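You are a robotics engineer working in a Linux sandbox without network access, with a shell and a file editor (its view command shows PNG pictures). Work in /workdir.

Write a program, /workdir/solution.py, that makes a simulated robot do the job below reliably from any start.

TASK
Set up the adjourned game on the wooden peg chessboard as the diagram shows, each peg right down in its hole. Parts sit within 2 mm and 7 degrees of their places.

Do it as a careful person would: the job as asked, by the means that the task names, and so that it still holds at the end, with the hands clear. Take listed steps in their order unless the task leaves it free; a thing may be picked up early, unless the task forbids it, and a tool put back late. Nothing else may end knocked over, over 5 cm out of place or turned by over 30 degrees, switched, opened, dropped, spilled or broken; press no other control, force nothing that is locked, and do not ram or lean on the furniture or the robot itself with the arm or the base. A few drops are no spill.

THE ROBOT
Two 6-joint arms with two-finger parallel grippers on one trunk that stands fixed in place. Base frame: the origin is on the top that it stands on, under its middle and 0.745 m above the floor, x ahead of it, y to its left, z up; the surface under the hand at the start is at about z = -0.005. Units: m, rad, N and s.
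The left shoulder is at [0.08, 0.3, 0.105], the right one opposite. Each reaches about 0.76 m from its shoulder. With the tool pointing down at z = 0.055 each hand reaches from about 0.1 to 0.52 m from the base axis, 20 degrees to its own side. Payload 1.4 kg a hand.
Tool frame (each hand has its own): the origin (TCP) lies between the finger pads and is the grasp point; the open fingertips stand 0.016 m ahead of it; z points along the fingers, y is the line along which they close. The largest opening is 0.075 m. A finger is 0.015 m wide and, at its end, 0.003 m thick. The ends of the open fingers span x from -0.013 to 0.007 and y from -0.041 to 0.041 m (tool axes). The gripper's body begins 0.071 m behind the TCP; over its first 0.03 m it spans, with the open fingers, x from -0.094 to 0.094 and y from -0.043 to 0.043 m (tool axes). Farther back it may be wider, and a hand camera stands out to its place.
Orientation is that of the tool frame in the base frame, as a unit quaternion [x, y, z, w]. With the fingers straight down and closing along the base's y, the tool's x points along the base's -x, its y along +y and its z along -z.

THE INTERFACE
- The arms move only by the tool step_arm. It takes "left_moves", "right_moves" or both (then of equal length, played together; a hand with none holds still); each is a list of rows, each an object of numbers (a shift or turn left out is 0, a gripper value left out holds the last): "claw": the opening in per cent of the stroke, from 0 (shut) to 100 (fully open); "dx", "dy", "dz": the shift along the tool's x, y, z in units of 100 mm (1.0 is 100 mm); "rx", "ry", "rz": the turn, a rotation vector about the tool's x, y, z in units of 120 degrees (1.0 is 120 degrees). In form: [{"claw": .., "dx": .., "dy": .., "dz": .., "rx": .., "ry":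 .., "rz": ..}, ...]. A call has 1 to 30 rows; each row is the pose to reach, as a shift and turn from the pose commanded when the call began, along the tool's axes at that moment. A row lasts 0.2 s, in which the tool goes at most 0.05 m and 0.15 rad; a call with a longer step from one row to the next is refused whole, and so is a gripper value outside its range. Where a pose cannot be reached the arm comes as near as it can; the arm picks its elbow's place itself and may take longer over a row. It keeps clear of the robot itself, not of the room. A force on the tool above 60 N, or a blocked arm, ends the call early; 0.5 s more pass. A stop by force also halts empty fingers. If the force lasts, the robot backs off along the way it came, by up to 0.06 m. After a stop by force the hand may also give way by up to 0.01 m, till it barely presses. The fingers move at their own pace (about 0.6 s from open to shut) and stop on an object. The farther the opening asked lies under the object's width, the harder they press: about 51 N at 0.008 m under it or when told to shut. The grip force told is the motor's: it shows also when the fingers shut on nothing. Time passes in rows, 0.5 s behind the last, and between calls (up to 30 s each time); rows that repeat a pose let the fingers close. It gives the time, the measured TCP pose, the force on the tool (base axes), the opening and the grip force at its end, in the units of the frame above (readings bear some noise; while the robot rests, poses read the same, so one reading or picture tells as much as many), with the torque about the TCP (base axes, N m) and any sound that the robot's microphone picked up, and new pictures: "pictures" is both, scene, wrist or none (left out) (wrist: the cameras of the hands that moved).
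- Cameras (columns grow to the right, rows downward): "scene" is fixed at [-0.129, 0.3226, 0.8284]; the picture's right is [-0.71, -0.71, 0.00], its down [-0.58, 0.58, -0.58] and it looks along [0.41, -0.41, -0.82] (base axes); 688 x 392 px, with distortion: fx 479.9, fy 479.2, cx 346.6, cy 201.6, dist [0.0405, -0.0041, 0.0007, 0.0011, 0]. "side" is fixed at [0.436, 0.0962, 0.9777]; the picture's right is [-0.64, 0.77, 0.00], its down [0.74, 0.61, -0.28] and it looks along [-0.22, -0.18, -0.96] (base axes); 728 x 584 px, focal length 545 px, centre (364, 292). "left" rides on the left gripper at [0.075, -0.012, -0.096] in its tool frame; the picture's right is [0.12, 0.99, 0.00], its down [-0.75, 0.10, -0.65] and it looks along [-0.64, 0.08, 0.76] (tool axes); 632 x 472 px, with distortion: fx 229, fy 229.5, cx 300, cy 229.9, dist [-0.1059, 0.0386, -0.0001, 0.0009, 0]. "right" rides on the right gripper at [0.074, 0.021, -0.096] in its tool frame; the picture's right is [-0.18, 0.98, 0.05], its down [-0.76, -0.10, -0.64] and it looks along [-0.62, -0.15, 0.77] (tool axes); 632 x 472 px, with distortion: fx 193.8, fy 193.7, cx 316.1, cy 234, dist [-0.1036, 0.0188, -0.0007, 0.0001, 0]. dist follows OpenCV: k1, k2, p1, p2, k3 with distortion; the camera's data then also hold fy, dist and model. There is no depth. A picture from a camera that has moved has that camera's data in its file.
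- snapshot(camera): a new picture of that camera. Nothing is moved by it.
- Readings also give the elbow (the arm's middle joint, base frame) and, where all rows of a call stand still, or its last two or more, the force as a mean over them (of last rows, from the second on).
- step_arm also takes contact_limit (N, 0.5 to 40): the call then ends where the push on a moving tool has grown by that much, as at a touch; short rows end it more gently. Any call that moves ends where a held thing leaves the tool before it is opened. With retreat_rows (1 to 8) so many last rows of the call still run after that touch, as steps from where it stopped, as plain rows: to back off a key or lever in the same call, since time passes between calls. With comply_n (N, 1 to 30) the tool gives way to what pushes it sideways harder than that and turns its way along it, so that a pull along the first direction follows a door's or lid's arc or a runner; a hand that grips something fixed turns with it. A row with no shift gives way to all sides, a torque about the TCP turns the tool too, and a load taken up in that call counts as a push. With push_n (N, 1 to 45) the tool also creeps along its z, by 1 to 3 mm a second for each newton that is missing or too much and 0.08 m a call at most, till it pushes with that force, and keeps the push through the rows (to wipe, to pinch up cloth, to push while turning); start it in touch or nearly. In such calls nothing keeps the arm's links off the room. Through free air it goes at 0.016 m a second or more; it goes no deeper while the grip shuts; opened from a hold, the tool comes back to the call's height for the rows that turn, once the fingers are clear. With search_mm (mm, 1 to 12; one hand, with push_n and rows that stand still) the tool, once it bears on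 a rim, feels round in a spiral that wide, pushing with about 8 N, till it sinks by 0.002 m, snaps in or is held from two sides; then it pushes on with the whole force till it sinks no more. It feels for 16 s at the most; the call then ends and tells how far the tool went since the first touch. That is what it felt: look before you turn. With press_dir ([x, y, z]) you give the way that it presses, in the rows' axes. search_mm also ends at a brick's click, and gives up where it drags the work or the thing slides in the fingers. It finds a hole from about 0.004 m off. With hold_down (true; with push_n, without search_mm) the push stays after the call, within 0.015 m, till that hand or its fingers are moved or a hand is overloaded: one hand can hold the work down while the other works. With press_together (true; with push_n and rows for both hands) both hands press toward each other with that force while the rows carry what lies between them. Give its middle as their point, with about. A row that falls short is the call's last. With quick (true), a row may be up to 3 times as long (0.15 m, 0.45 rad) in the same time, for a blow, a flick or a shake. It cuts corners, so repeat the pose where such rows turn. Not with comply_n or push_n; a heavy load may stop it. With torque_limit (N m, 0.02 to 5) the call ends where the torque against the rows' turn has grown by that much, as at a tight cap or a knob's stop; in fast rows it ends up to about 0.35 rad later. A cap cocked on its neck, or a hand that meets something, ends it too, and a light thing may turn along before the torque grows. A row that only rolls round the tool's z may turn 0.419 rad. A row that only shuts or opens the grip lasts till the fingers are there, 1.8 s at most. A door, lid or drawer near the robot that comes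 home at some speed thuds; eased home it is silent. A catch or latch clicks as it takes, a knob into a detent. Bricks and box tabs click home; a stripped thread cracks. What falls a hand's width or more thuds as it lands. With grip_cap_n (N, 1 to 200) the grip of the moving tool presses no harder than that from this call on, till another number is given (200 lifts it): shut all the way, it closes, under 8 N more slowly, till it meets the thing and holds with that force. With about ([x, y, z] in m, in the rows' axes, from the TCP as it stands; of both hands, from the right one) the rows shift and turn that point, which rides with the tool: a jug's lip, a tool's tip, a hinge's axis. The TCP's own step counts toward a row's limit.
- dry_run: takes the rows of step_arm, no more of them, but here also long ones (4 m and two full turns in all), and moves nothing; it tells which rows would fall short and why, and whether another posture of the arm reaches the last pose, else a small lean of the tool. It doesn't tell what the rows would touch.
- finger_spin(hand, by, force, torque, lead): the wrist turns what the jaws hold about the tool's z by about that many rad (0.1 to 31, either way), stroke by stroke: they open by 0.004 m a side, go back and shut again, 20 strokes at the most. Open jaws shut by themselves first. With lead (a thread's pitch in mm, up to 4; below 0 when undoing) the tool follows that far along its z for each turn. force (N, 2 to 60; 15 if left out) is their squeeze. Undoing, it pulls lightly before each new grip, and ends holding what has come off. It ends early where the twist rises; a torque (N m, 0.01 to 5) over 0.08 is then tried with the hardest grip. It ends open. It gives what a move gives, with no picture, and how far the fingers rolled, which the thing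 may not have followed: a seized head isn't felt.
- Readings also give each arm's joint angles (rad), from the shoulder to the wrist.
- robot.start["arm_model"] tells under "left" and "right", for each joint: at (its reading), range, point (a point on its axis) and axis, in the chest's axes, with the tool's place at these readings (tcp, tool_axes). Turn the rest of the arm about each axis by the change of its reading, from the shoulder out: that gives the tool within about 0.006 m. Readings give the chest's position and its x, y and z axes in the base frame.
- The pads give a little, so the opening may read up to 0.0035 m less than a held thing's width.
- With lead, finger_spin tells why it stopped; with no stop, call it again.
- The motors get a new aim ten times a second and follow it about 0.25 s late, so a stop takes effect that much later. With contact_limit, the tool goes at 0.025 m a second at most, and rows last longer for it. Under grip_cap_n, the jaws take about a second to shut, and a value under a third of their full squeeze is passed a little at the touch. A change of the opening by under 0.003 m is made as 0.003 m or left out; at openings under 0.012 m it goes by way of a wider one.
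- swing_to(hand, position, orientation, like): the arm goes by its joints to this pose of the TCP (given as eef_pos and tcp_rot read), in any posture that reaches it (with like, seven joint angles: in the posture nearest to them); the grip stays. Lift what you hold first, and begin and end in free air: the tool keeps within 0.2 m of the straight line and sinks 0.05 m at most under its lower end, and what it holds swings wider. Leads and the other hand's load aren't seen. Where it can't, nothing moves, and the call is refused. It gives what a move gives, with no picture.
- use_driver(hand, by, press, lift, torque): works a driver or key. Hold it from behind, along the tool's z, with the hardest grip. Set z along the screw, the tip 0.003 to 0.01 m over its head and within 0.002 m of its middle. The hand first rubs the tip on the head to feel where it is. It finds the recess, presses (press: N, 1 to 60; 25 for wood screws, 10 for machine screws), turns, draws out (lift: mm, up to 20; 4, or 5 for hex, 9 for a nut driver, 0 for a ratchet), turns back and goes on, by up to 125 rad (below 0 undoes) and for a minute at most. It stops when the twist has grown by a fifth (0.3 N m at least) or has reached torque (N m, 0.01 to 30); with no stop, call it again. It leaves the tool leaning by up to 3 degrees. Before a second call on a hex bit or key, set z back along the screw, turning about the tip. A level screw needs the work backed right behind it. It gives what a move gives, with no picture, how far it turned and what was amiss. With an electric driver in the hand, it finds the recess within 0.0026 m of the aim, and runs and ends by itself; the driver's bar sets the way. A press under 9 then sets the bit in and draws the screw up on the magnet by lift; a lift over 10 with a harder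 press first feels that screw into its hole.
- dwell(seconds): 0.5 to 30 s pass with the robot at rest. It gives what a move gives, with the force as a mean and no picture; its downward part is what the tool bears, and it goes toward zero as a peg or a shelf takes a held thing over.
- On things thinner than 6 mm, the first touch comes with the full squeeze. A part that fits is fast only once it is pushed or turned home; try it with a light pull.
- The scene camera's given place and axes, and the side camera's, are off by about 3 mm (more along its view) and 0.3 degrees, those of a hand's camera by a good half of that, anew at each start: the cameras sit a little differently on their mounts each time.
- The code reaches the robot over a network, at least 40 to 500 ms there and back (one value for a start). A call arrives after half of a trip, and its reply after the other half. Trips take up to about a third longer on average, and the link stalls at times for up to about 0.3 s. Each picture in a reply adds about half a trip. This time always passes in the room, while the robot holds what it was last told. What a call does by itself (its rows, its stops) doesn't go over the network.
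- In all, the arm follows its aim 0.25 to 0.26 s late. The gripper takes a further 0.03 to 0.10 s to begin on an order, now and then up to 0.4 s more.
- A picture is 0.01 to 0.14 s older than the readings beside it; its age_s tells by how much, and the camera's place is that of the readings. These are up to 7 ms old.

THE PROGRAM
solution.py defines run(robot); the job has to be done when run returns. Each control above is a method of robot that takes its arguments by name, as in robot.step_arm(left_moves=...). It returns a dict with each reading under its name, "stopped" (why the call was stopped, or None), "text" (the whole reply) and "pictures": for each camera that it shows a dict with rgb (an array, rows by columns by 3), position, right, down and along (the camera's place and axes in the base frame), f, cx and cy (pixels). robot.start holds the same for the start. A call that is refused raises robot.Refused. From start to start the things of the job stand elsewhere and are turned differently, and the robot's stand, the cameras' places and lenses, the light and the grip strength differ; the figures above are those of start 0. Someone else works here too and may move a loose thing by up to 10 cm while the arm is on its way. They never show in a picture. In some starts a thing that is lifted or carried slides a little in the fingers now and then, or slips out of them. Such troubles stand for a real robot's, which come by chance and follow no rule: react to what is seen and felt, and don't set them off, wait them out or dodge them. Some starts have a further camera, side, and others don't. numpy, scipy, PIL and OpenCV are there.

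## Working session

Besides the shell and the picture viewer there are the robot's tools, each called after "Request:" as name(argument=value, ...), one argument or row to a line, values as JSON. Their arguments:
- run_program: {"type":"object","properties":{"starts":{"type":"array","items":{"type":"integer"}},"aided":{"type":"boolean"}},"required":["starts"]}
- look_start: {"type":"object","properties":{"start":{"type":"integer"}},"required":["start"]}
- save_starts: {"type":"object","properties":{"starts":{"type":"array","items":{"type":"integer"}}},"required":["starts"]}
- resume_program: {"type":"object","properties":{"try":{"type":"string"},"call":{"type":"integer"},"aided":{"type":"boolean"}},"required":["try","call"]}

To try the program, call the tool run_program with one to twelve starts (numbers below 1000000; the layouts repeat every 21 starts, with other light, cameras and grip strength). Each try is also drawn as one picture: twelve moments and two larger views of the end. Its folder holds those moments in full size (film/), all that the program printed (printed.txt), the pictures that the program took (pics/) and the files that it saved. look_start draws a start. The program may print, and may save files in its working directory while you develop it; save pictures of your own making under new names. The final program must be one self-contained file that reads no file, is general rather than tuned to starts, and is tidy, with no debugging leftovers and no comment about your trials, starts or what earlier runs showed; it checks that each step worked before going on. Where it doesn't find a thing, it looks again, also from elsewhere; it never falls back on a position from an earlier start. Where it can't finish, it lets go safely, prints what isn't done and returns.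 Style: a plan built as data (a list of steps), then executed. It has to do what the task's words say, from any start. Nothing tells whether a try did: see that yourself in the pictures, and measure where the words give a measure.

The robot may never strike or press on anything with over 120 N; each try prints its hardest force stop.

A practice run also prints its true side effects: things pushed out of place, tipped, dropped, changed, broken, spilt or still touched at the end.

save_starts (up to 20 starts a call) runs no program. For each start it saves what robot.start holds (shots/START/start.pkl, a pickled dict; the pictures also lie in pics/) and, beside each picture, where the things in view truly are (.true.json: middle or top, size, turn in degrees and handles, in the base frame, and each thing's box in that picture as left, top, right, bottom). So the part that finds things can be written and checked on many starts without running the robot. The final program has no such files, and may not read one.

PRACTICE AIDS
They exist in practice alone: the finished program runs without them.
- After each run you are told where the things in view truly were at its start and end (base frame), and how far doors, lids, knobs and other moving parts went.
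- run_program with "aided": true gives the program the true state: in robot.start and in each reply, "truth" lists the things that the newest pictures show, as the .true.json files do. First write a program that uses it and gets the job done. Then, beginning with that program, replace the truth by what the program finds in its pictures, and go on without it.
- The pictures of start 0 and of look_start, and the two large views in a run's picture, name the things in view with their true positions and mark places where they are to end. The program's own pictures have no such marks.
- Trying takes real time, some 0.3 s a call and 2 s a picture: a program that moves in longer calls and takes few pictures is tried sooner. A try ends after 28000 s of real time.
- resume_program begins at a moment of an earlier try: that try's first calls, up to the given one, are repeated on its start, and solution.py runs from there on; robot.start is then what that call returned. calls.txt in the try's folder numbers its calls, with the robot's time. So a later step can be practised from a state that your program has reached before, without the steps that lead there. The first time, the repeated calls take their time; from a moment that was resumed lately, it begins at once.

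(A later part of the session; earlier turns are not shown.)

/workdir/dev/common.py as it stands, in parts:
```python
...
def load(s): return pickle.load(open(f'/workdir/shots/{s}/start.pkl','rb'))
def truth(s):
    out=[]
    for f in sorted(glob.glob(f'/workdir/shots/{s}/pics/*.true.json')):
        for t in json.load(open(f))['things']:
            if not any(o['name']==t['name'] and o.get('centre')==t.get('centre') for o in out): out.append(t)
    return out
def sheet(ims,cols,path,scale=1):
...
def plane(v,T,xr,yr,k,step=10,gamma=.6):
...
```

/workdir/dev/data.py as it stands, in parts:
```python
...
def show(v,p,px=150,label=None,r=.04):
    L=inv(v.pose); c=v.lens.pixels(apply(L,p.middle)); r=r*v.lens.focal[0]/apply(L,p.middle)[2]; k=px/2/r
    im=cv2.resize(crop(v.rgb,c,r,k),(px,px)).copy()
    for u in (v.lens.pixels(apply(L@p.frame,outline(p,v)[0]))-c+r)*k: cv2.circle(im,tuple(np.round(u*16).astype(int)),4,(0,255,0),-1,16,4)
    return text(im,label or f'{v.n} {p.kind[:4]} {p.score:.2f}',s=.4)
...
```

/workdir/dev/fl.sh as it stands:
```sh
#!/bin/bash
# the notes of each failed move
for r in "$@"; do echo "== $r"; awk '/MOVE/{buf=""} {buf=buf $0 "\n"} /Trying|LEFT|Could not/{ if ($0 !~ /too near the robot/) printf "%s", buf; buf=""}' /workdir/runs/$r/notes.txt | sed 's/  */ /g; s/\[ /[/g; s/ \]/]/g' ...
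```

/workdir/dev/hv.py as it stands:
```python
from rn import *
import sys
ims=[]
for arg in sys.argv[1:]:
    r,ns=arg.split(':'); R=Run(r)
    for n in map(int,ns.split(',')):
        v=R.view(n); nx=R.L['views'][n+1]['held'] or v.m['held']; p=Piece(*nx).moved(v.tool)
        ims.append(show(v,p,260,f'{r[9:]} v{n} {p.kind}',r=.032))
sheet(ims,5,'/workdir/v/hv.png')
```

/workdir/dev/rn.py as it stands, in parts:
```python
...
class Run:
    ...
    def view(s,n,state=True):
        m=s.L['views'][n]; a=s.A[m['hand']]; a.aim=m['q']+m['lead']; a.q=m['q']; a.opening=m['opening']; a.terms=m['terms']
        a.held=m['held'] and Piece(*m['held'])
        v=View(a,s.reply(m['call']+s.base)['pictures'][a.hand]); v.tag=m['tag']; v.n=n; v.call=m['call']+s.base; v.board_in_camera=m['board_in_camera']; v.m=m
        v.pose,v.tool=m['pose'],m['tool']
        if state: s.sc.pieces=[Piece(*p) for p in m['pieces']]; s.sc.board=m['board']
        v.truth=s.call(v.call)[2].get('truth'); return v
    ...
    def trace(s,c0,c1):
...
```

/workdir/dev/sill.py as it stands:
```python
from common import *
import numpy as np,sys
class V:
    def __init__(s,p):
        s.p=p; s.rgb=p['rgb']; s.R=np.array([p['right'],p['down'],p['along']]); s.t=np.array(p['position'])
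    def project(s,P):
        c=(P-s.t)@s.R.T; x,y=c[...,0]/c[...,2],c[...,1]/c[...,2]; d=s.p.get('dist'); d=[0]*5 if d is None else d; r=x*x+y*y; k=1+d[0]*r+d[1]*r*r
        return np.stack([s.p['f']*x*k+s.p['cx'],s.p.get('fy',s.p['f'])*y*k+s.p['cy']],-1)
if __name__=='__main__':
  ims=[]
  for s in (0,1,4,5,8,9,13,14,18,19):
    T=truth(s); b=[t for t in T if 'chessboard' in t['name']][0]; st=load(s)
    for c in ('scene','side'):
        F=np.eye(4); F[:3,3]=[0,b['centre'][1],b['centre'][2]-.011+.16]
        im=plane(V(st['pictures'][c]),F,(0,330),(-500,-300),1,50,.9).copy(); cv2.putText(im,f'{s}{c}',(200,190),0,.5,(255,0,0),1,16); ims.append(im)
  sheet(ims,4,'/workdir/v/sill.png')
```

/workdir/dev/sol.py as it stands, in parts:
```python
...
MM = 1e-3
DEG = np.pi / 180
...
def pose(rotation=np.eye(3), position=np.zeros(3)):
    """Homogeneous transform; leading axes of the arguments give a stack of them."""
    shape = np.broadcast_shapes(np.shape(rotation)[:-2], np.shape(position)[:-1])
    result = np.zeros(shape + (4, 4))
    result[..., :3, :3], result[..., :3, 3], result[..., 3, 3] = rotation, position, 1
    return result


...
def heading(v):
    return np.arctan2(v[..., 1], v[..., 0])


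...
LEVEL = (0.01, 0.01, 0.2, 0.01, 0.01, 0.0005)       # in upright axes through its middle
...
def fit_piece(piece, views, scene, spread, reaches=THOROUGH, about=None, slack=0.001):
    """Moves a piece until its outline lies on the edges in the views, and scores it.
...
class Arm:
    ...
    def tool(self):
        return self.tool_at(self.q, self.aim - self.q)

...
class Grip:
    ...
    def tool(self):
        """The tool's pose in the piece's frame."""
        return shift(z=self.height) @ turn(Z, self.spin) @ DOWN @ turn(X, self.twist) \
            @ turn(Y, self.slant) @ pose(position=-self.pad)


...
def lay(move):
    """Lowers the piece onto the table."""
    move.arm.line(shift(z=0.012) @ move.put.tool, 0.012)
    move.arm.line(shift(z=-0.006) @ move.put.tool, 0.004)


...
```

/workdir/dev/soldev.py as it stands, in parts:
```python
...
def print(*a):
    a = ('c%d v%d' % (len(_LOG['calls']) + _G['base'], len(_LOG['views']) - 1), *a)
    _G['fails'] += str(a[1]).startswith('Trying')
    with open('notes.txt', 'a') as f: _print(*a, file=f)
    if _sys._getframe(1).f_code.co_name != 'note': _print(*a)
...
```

View /workdir/v/hv.png

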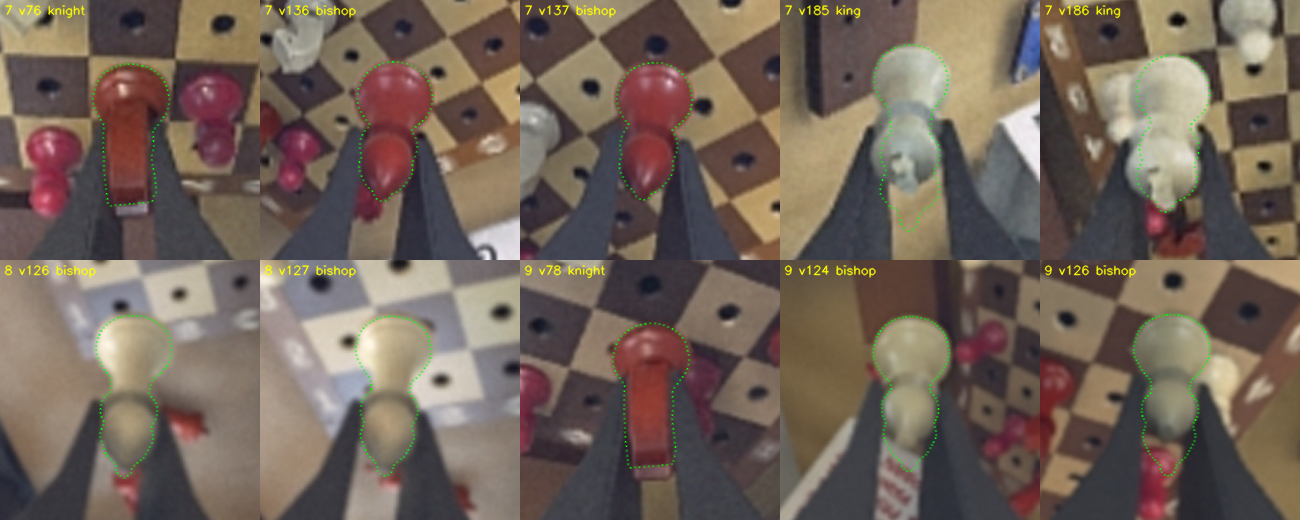

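```bash
cd /workdir
cd dev && python - <<'E'
from rn import *
ims=[]
R=Run('019_start8'); R.trace(463,472); v=R.view(74); p=[p for p in R.sc.pieces if str(p)=='red knight'][0]; s=fit_piece(p,[v],R.sc,LEVEL,about=pose(position=p.middle),slack=1e-4); ims.append(show(v,s,300)); print(s.middle/MM, heading(s.frame[:3,0])/DEG, heading(v.tool[:3,0])/DEG)
R=Run('019_start17'); R.trace(408,417); v=R.view(79); p=[p for p in R.sc.pieces if str(p)=='cream rook'][0]; ims.append(show(v,p,300)); print(p.middle/MM,heading(v.tool[:3,0])/DEG)
for n in range(79,84): print([(t['centre'],t['tilt']) for t in R.view(n).truth or [] if t['name']=='cream peg rook'])
ims.append(cv2.resize(v.rgb,(400,300)))
sheet(ims,3,'/workdir/v/hv.png')
E
```

```text
463 step_ r 3 p [ 477 -260   80] q [  9  58 125 138  22 188] lag [ 3 19  1 -3  9  8] F [0 0 0] w25 
464 snap right
465 step_ r 9 p [ 475 -261   71] q [  9  14 202  56  19 204] lag [  3 -10   4  -6 -10   4] F [2 0 0] w25 
466 step_ r 7 p [ 475 -261   60] q [ 10  16 203  54  18 204] lag [  1  -1   9 -12  -2   0] F [1 0 0] w25 
467 step_ r 7 p [ 477 -263   79] q [  9  14 198  61  19 204] lag [ -3 -18  14 -10   6  -3] F [2 0 1] w25 
468 step_ r 7 p [ 473 -261   62] q [  9  15 202  56  19 204] lag [  6  -2   7 -12 -10  -3] F [0 0 1] w25 
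469 step_ r 7 p [ 478 -260   65] q [ 10  15 203  54  19 204] lag [  2 -16  11 -10  -8  -1] F [1 0 0] w25 
470 step_ r 7 p [ 475 -263   40] q [  9  19 209  46  20 204] lag [ -3   4  12 -15   6  -1] F [1 0 1] w25 
471 step_ r 7 p [ 477 -261   34] q [  9  20 210  43  19 204] lag [  3   0  16 -12  -5   0] F [1 0 0] w25 
472 step_ r 2 p [ 474 -261   30] q [  9  20 212  41  19 204] lag [ 3  0 -3  4 -5 -2] F [0 0 0] w0 
[ 475.3 -259.3   22.5] 127.1204627428266 -64.42937929388421
408 step_ l 2 p [513 237  88] q [ -5  75  97 148   2 179] lag [-5 12 -2 -9  6 12] F [-2  0 -1] w27 
409 snap left
410 step_ l 2 p [509 235  72] q [ -5  72 107 142   1 185] lag [ -5 -17  -6   0  -8   9] F [3 0 0] w27 
411 step_ l 1 p [509 236  71] q [ -5  72 108 140   1 184] lag [ -3 -20   7 -10  -6  -6] F [3 0 1] w27 
412 step_ l 3 p [507 236  54] q [ -5  72 116 133   1 185] lag [ -3 -17  13 -25  -5   6] F [ 1 -1  2] w27 
413 step_ l 2 p [505 236  45] q [ -5  72 119 131   1 185] lag [ -5  17   4 -29  -5  -3] F [0 0 2] w27 
414 step_ l 2 p [509 234  55] q [ -5  73 113 135   1 185] lag [ -3  14  -8   8  -4 -10] F [0 0 0] w27 
415 step_ l 1 p [509 237  51] q [ -5  72 116 133   1 184] lag [  6  -9   3 -13  -4  -8] F [2 1 0] w27 
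416 step_ l 1 p [508 239  45] q [ -5  72 118 131   2 185] lag [  7  16   3 -22   3   1] F [ 0 -1  4] w27 
417 step_ l 2 p [511 240  44] q [ -4  73 118 130   2 185] lag [ 4 13  2 -8  3  1] F [-1  0 -1] w0 
[509.3 238.   23.7] -80.93491493834347
[([0.5, 0.238, 0.017], 0)]
[([0.478, 0.263, 0.004], 94)]
[([0.478, 0.263, 0.004], 94)]
[([0.478, 0.263, 0.004], 94)]
[([0.478, 0.263, 0.004], 94)]
```

View /workdir/v/hv.png

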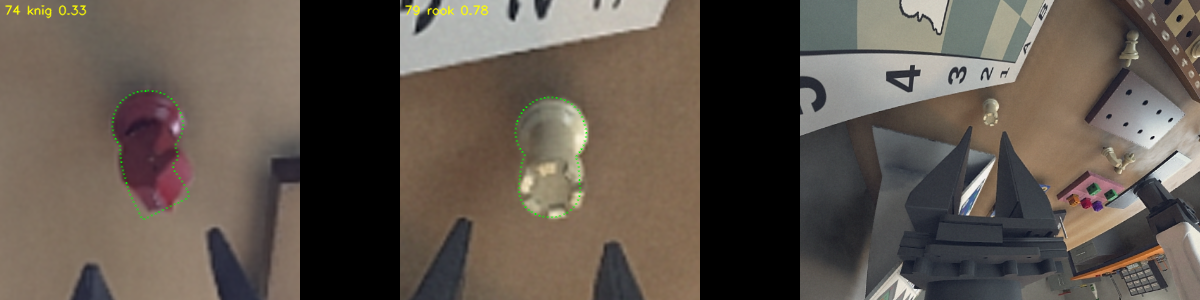

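```bash
cd /workdir/dev && cat > card2.py <<'E'
from sill import V
from common import *
ims=[]
for s in range(21):
    T=truth(s); b=[t for t in T if 'chessboard' in t['name']][0]; st=load(s)
    F=np.eye(4); F[:3,3]=[0,b['centre'][1],b['centre'][2]-.011]
    im=plane(V(st['pictures']['side']),F,(380,640),(130,520),.7,50,.9).copy(); cv2.putText(im,f'{s}',(150,265),0,.5,(255,0,0),1,16); ims.append(im)
sheet(ims,7,'/workdir/v/sill.png')
E
python card2.py; cat ../src/40_table.py
```

```text
# ---------------------------------------------------------------- racks and trays

def edge_map(views, points):
    """Edges that the views agree on in a level plane, as complex numbers of twice their angle."""
    total, weights = 0, 1e-3
    for view in views:
        colours, seen = view.sample(np.log(blur(view.rgb, 0.7) + 10), points)
        down, across = np.gradient(blur(colours, 0.5), axis=(0, 1))
        edges = ((across + 1j * down) ** 2).sum(-1)
        sight = origin(view.pose) - points
        weight = ndimage.binary_erosion(seen) * sight[..., 2] / length(sight) ** 4
        total, weights = total + weight * edges / (abs(edges) + 0.003), weights + weight
    edges = np.dstack([total.real, total.imag]) / weights[..., None]
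    return blur(edges, 0.5) - blur(edges, 3)


def rectangle_scores(edges, step, size):
    """How well the four edges of a rectangle show round each cell, and at which yaw."""
    rows, columns = edges.shape[:2]
    border, run = int(length(size) / step / 2) + 1, np.linspace(-0.47, 0.47, 16)
    sides = size * [vec(0.5, run, 0), vec(run, 0.5, 0), vec(-0.5, run, 0), vec(run, -0.5, 0)]
    yaws = np.arange(0, 180) * DEG
    scores = np.ones((len(yaws), rows, columns), np.float32)
    for yaw, score in zip(yaws, scores):
        along = np.pad(edges @ np.float32([np.cos(2 * yaw), np.sin(2 * yaw)]), border)
        for k, side in enumerate(np.round(apply(turn(Z, yaw), sides) / step).astype(int) + border):
            total = sum(along[y:y + rows, x:x + columns] for x, y, _ in side)
            score *= np.maximum((-1) ** k * total / len(side), 0.01)
    return scores.max(0) ** 0.25, yaws[scores.argmax(0)]


def find_trays(views, points, taken):
    """The racks and the foam tray that lie among the pieces, apart from the solids in taken."""
    points = points + Z * RACK_SIZE[2]
    edges = edge_map(views, points)
    for solid in taken:
        edges[solid.distance(points) < 0.002] = 0
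    sought = [(*rectangle_scores(edges, points[0, 1, 0] - points[0, 0, 0], size), size)
              for size in (RACK_SIZE, RACK_SIZE, FOAM_SIZE)]
    trays = []
    while sought:
        room = np.min([solid.distance(points) for solid in taken + trays], 0) > 0.03
        scores, yaws, size = sought.pop(np.argmax([entry[0][room].max() for entry in sought]))
        y, x = np.unravel_index((scores * room).argmax(), room.shape)
        if scores[y, x] > 0.12:
            trays.append(Box(shift(*points[y, x]) @ turn(Z, yaws[y, x]), size))
    return trays
```

View /workdir/v/sill.png

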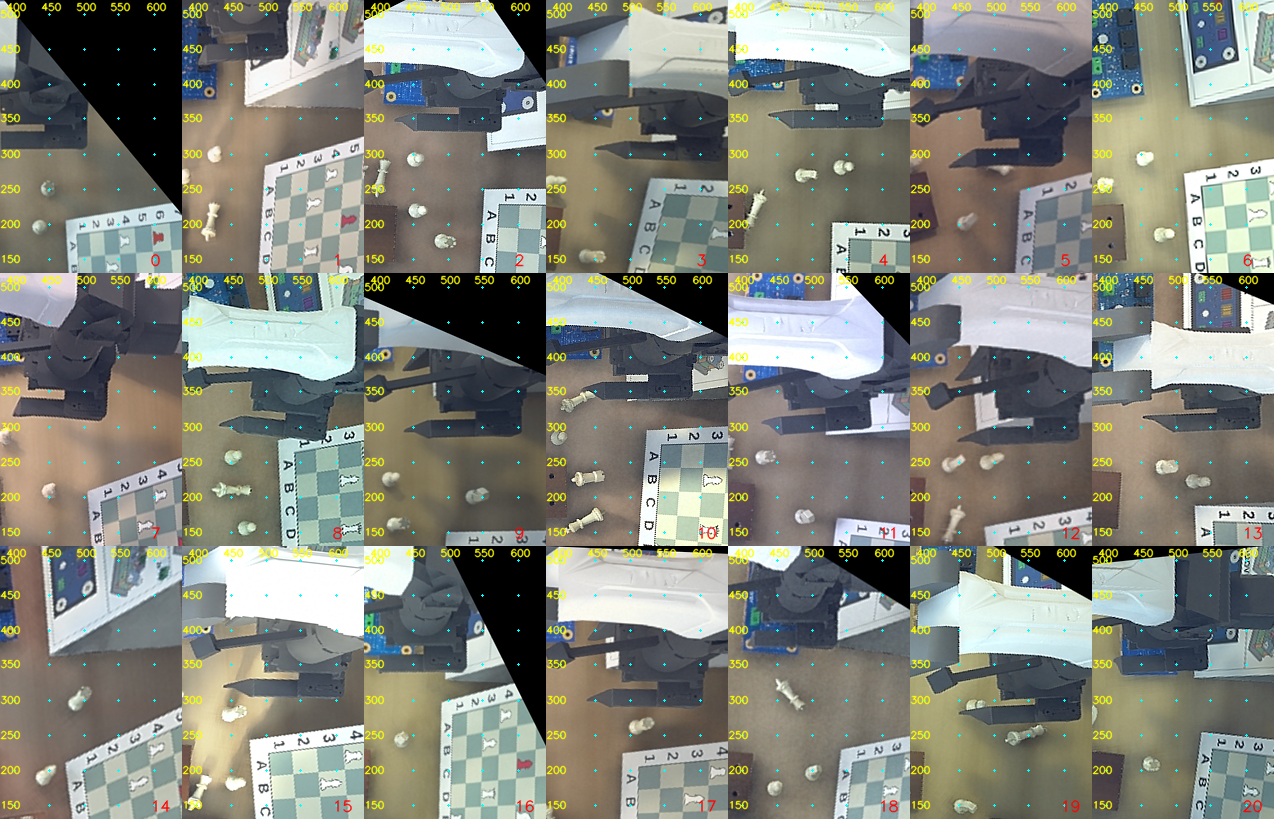

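```bash
cd /workdir && wc -l src/*.py
```

```text
   153 src/10_geometry.py
   150 src/20_shapes.py
   205 src/30_view.py
    95 src/35_reading.py
    49 src/40_table.py
   267 src/45_pieces.py
   138 src/50_scene.py
   302 src/60_arm.py
    43 src/70_survey.py
   211 src/75_planning.py
   219 src/80_handling.py
   281 src/90_job.py
  2113 total
```

```bash
cd /workdir && cat src/80_handling.py
```

```text
# ---------------------------------------------------------------- handling a piece

SWING_GRIP, FIRM_GRIP = 9, 35       # N
EMPTY = 0.006                       # fingers closer than this hold no piece properly
SEEN = 0.2                          # the least score of a piece that counts as seen


def look_at(arm, piece):
    """The piece as a new picture shows it, moved only along the surface under it."""
    view = arm.look()
    return fit_piece(piece, [view], arm.scene, LEVEL, about=pose(position=piece.middle), slack=1e-4)


def pick_up(move):
    """Looks at the piece from just above, closes the fingers on it and lifts it."""
    arm, piece, tool, planned = move.arm, move.piece, move.pick.tool, move.piece.frame
    back = unit(Z - tool[2, 1] * tool[:3, 1])
    top = max(piece.at(HEIGHT[piece.kind])[2], piece.at(move.grip.height)[2] + 0.014)
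    entry = pose(position=back * (top - tool[2, 3] + FINGER_TIP + 0.004))
    arm.go_above(tool, move.pick.opening)
    arm.line(shift(z=0.015) @ entry @ tool, 0.012)
    seen = look_at(arm, piece)
    note("pick", piece, seen)
    tool = seen.frame @ inv(planned) @ tool
    if seen.score < max(SEEN, 0.45 * piece.score) or length(origin(tool - move.pick.tool)) > 0.008:
        raise Failed(f"the {piece} does not show where it was")
    play = (move.pick.opening - move.grip.width) / 2
    arm.settle(entry @ tool, (0.0012, max(0.0005, play / 4), 0.004), back)
    arm.settle(tool, (0.0018, max(0.0015, play / 3), 0.002), back)
    miss = origin(inv(arm.tool) @ tool)
    if max(length(miss[:2]), miss[2]) > 0.0045:
        raise Failed(f"the fingers stopped {length(miss) / MM:.0f} mm off the {piece}")
    arm.set_opening(0, grip_cap_n=FIRM_GRIP if move.swing_to is None else SWING_GRIP)
    note("grip", miss / MM, round(arm.opening / MM, 1))
    if arm.opening < EMPTY:
        arm.set_opening(move.pick.opening)
        raise Failed(f"the fingers missed the {piece}")
    arm.scene.pieces.remove(piece)
    arm.held = seen.moved(shift(miss[0], 0, miss[2]) @ inv(tool))
    arm.line(shift(z=0.02) @ arm.tool)
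    arm.rise()


def measure_held(move, turns=(0,)):
    """Looks how the piece sits in the fingers; it may have slid, or turned by about one of turns."""
    arm = move.arm
    view, pivot = arm.look(), pose(position=arm.held.at(move.grip.height))

    def best_fit(angles, slides, spread):
        frames = [view.tool @ shift(z=slide) @ pivot @ turn(Y, angle) for angle in angles for slide in slides]
        fits = [fit_piece(arm.held.moved(frame @ inv(pivot)), [view], arm.scene, spread,
                          about=pose(view.tool[:3, :3], origin(frame)), slack=1e-4) for frame in frames]
        return max(fits, key=lambda piece: piece.score)

    seen = best_fit(turns, [0], PINCHED)
    if seen.score < 0.4:
        slid = best_fit(turns[0] + vec(-25, -12, 0, 12, 25) * DEG, [-0.004, 0.004, 0.009], SLIDING)
        seen = slid if slid.score > seen.score + 0.1 else seen
    note("held", arm.held.moved(view.tool), seen, view)
    if seen.score > SEEN:
        arm.held = seen.moved(inv(view.tool))
    return view


def slant_of(held):
    return np.arctan2(held.axis[0], -held.axis[2])


def swing(move):
    """Turns the piece peg down in the fingers by pushing its foot with the other hand."""
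    holder, pusher = move.arm, move.arm.other
    side = np.sign(holder.stand[1, 3])
    facing = turn(Y, -135 * DEG) @ turn(X, -90 * DEG * side) @ shift(-FINGER_FRONT, 0, -0.004)

    def beside_foot(angle, gap):
        held = holder.held
        pivot = held.at(move.grip.height)
        lever = held.at(0.004 + move.grip.height / 4) + gap * np.cross(held.axis, Y) - pivot
        return holder.tool @ pose(position=pivot + apply(turn(Y, angle), lever)) @ facing

    holder.travel(holder.solve(shift(0.25, 0, 0.19) @ turn(Z, -17 * DEG * side) @ DOWN
                               @ turn(Y, -10 * DEG) @ turn(X, 48 * DEG * side)))
    measure_held(move)
    pusher.travel(pusher.solve(beside_foot(0, 0.024) @ shift(z=-0.06)), 0)
    for attempt in range(3):
        angle, lag = slant_of(holder.held) - move.swing_to, np.zeros(3)
        if angle > -12 * DEG:
            break
        try:
            pusher.line(beside_foot(0, 0.024) @ shift(z=-0.035))
            pusher.line(beside_foot(0, 0.024))
            for share in (0.1, 0.4, 0.7, 1, 1):
                target = beside_foot(share * (angle - attempt * 8 * DEG), 0.009)
                pusher.line(pose(position=lag) @ target, 0.003)
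                lag = np.clip(lag + 0.7 * origin(target - pusher.tool), -0.02, 0.02)
            note("pushed", lag / MM, origin(target - pusher.tool) / MM)
            pusher.line(beside_foot(angle, 0.028))
        finally:
            pusher.line(pusher.tool @ shift(z=-0.06))
        measure_held(move, angle * vec(1, 1.15, 0.85, 0.7, 0.5, 0.25, 0))
    holder.set_opening(0, grip_cap_n=FIRM_GRIP)
    pusher.travel(pusher.rest)


def carry(move):
    """Brings the piece over the best of the move's places, following the board if that has moved."""
    arm, scene, unseen = move.arm, move.arm.scene, move.into_hole
    for _ in range(5):
        board = scene.board
        places = (board @ inv(move.board) if move.into_hole else shift(z=0.004)) @ move.places
        move.put, = put_stances(arm, None, places, [inv(arm.held.frame)], arm.opening + 0.002, move.turn_costs)
        if not np.isfinite(move.put.cost):
            break
        try:
            arm.go_above(move.put.tool)
        except OutOfReach:
            continue
        slant = slant_of(arm.held)
        if move.into_hole and measure_held(move).board_in_camera is None and unseen:
            unseen = False
            for _, q in choose_views([arm], scene.board_points(), Z, 0.2, 1):
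                arm.travel(q)
                arm.look()
        elif scene.board is board and abs(slant_of(arm.held) - slant) < 8 * DEG:
            return
    raise Failed(f"the {arm.held} cannot be put down as it is held")


def insert(move):
    """Lines the peg up with its hole, lowers it and presses it home."""
    arm, scene, tool, board = move.arm, move.arm.scene, move.put.tool, move.arm.scene.board
    stops = []
    for _ in range(6):
        arm.line(shift(z=0.028) @ tool, 0.012)
        view = measure_held(move)
        here = scene.board if view.board_in_camera is None else view.pose @ view.board_in_camera
        if board_shift(board, here) > 0.008:
            raise Failed("the board has moved")
        place = here @ inv(board) @ move.put.frame
        roll = inv(place) @ move.put.tool @ arm.held.frame
        tool = place @ turn(Z, heading(roll[:3, 0])) @ inv(arm.held.frame)
        arm.settle(shift(z=PEG + 0.004) @ tool, (0.0008, 0.0008, np.inf))
        arm.line(shift(z=-0.002) @ tool, 0.004)
        note("down", origin(arm.tool - tool) / MM, view.board_in_camera is not None)
        proud = arm.tool[2, 3] - tool[2, 3]
        if proud < 0.003 or proud < 0.0065 and any(abs(proud - stop) < 0.001 for stop in stops):
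            break
        stops.append(proud)
        if proud > PEG:     # the peg met the board early: it is farther from the camera than it looked
            sight = arm.held.moved(arm.tool).at(PEG) - origin(arm.tool @ arm.mount)
            arm.held = arm.held.moved(inv(arm.tool) @ pose(position=sight * (PEG - proud) / sight[2]) @ arm.tool)
    else:
        raise Failed(f"the peg of the {arm.held} did not find its hole")
    arm.line(shift(z=-0.008) @ tool, 0.004)
    note("press", origin(arm.tool - tool) / MM)
    if arm.tool[2, 3] < tool[2, 3] - 0.006:
        raise Failed(f"the {arm.held} met no bottom")
    move.put.frame = scene.board @ inv(here) @ tool @ arm.held.frame


def lay(move):
    """Lowers the piece onto the table."""
    move.arm.line(shift(z=0.012) @ move.put.tool, 0.012)
    move.arm.line(shift(z=-0.006) @ move.put.tool, 0.004)


def release(arm, opening):
    arm.line(arm.tool)      # takes the push off
    arm.held = None
    arm.set_opening(opening)
    arm.line(shift(z=0.02) @ arm.tool)
    arm.rise()


def let_go(move):
    """Opens the fingers, draws back and looks whether the piece has stayed."""
    piece = replace(move.piece, frame=move.put.frame)
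    move.arm.scene.pieces.append(piece)
    release(move.arm, move.put.opening)
    seen = look_at(move.arm, piece)
    note("put", piece, seen)
    if seen.score < SEEN or length(seen.middle - piece.middle) > (0.004 if move.into_hole else 0.01):
        raise Failed(f"the {piece} does not show where it was put")
    if not move.into_hole:
        piece.frame = seen.frame


def set_down(arm):
    """Lowers the held piece onto what is under it, however it hangs, and lets go."""
    centres, radii = arm.hand_spheres(arm.opening, arm.held)
    points = apply(arm.tool, centres)
    arm.line(shift(z=(arm.scene.surface(points) + radii - points[:, 2]).max()) @ arm.tool)
    release(arm, min(arm.opening + 0.016, STROKE))


def set_aside(arm):
    """Sets the held piece down on a free part of the table."""
    askew = (slant_of(arm.held) + np.pi / 4) % (np.pi / 2) - np.pi / 4
    attitude = DOWN @ turn(Y, np.clip(askew, -25 * DEG, 20 * DEG))
    centres, radii = arm.hand_spheres(arm.opening, arm.held)
    spots, crowding = free_spots(arm.scene, arm.scene.pieces)
    tools = shift(*spots[:, :2].T, (radii - apply(attitude, centres)[:, 2]).max())[:, None] \
        @ turn(Z, np.arange(0, 360, 30) * DEG) @ attitude
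    tools = tools.reshape(-1, 4, 4)
    costs = pose_costs(arm, None, tools, arm.opening)[0].reshape(-1, 12)
    costs += (crowding + np.minimum(costs, 12).mean(1))[:, None]    # room to take it up from any side
    if not np.isfinite(costs).any():
        raise OutOfReach(f"there is no free place for the {arm.held}")
    arm.go_above(tools[costs.argmin()])
    arm.line(shift(z=0.015) @ tools[costs.argmin()])
    set_down(arm)


def actions(move):
    """The steps of a move, each a function of the move."""
    turning = [] if move.swing_to is None else [swing]
    return [pick_up, *turning, carry, insert if move.into_hole else lay, let_go]
```

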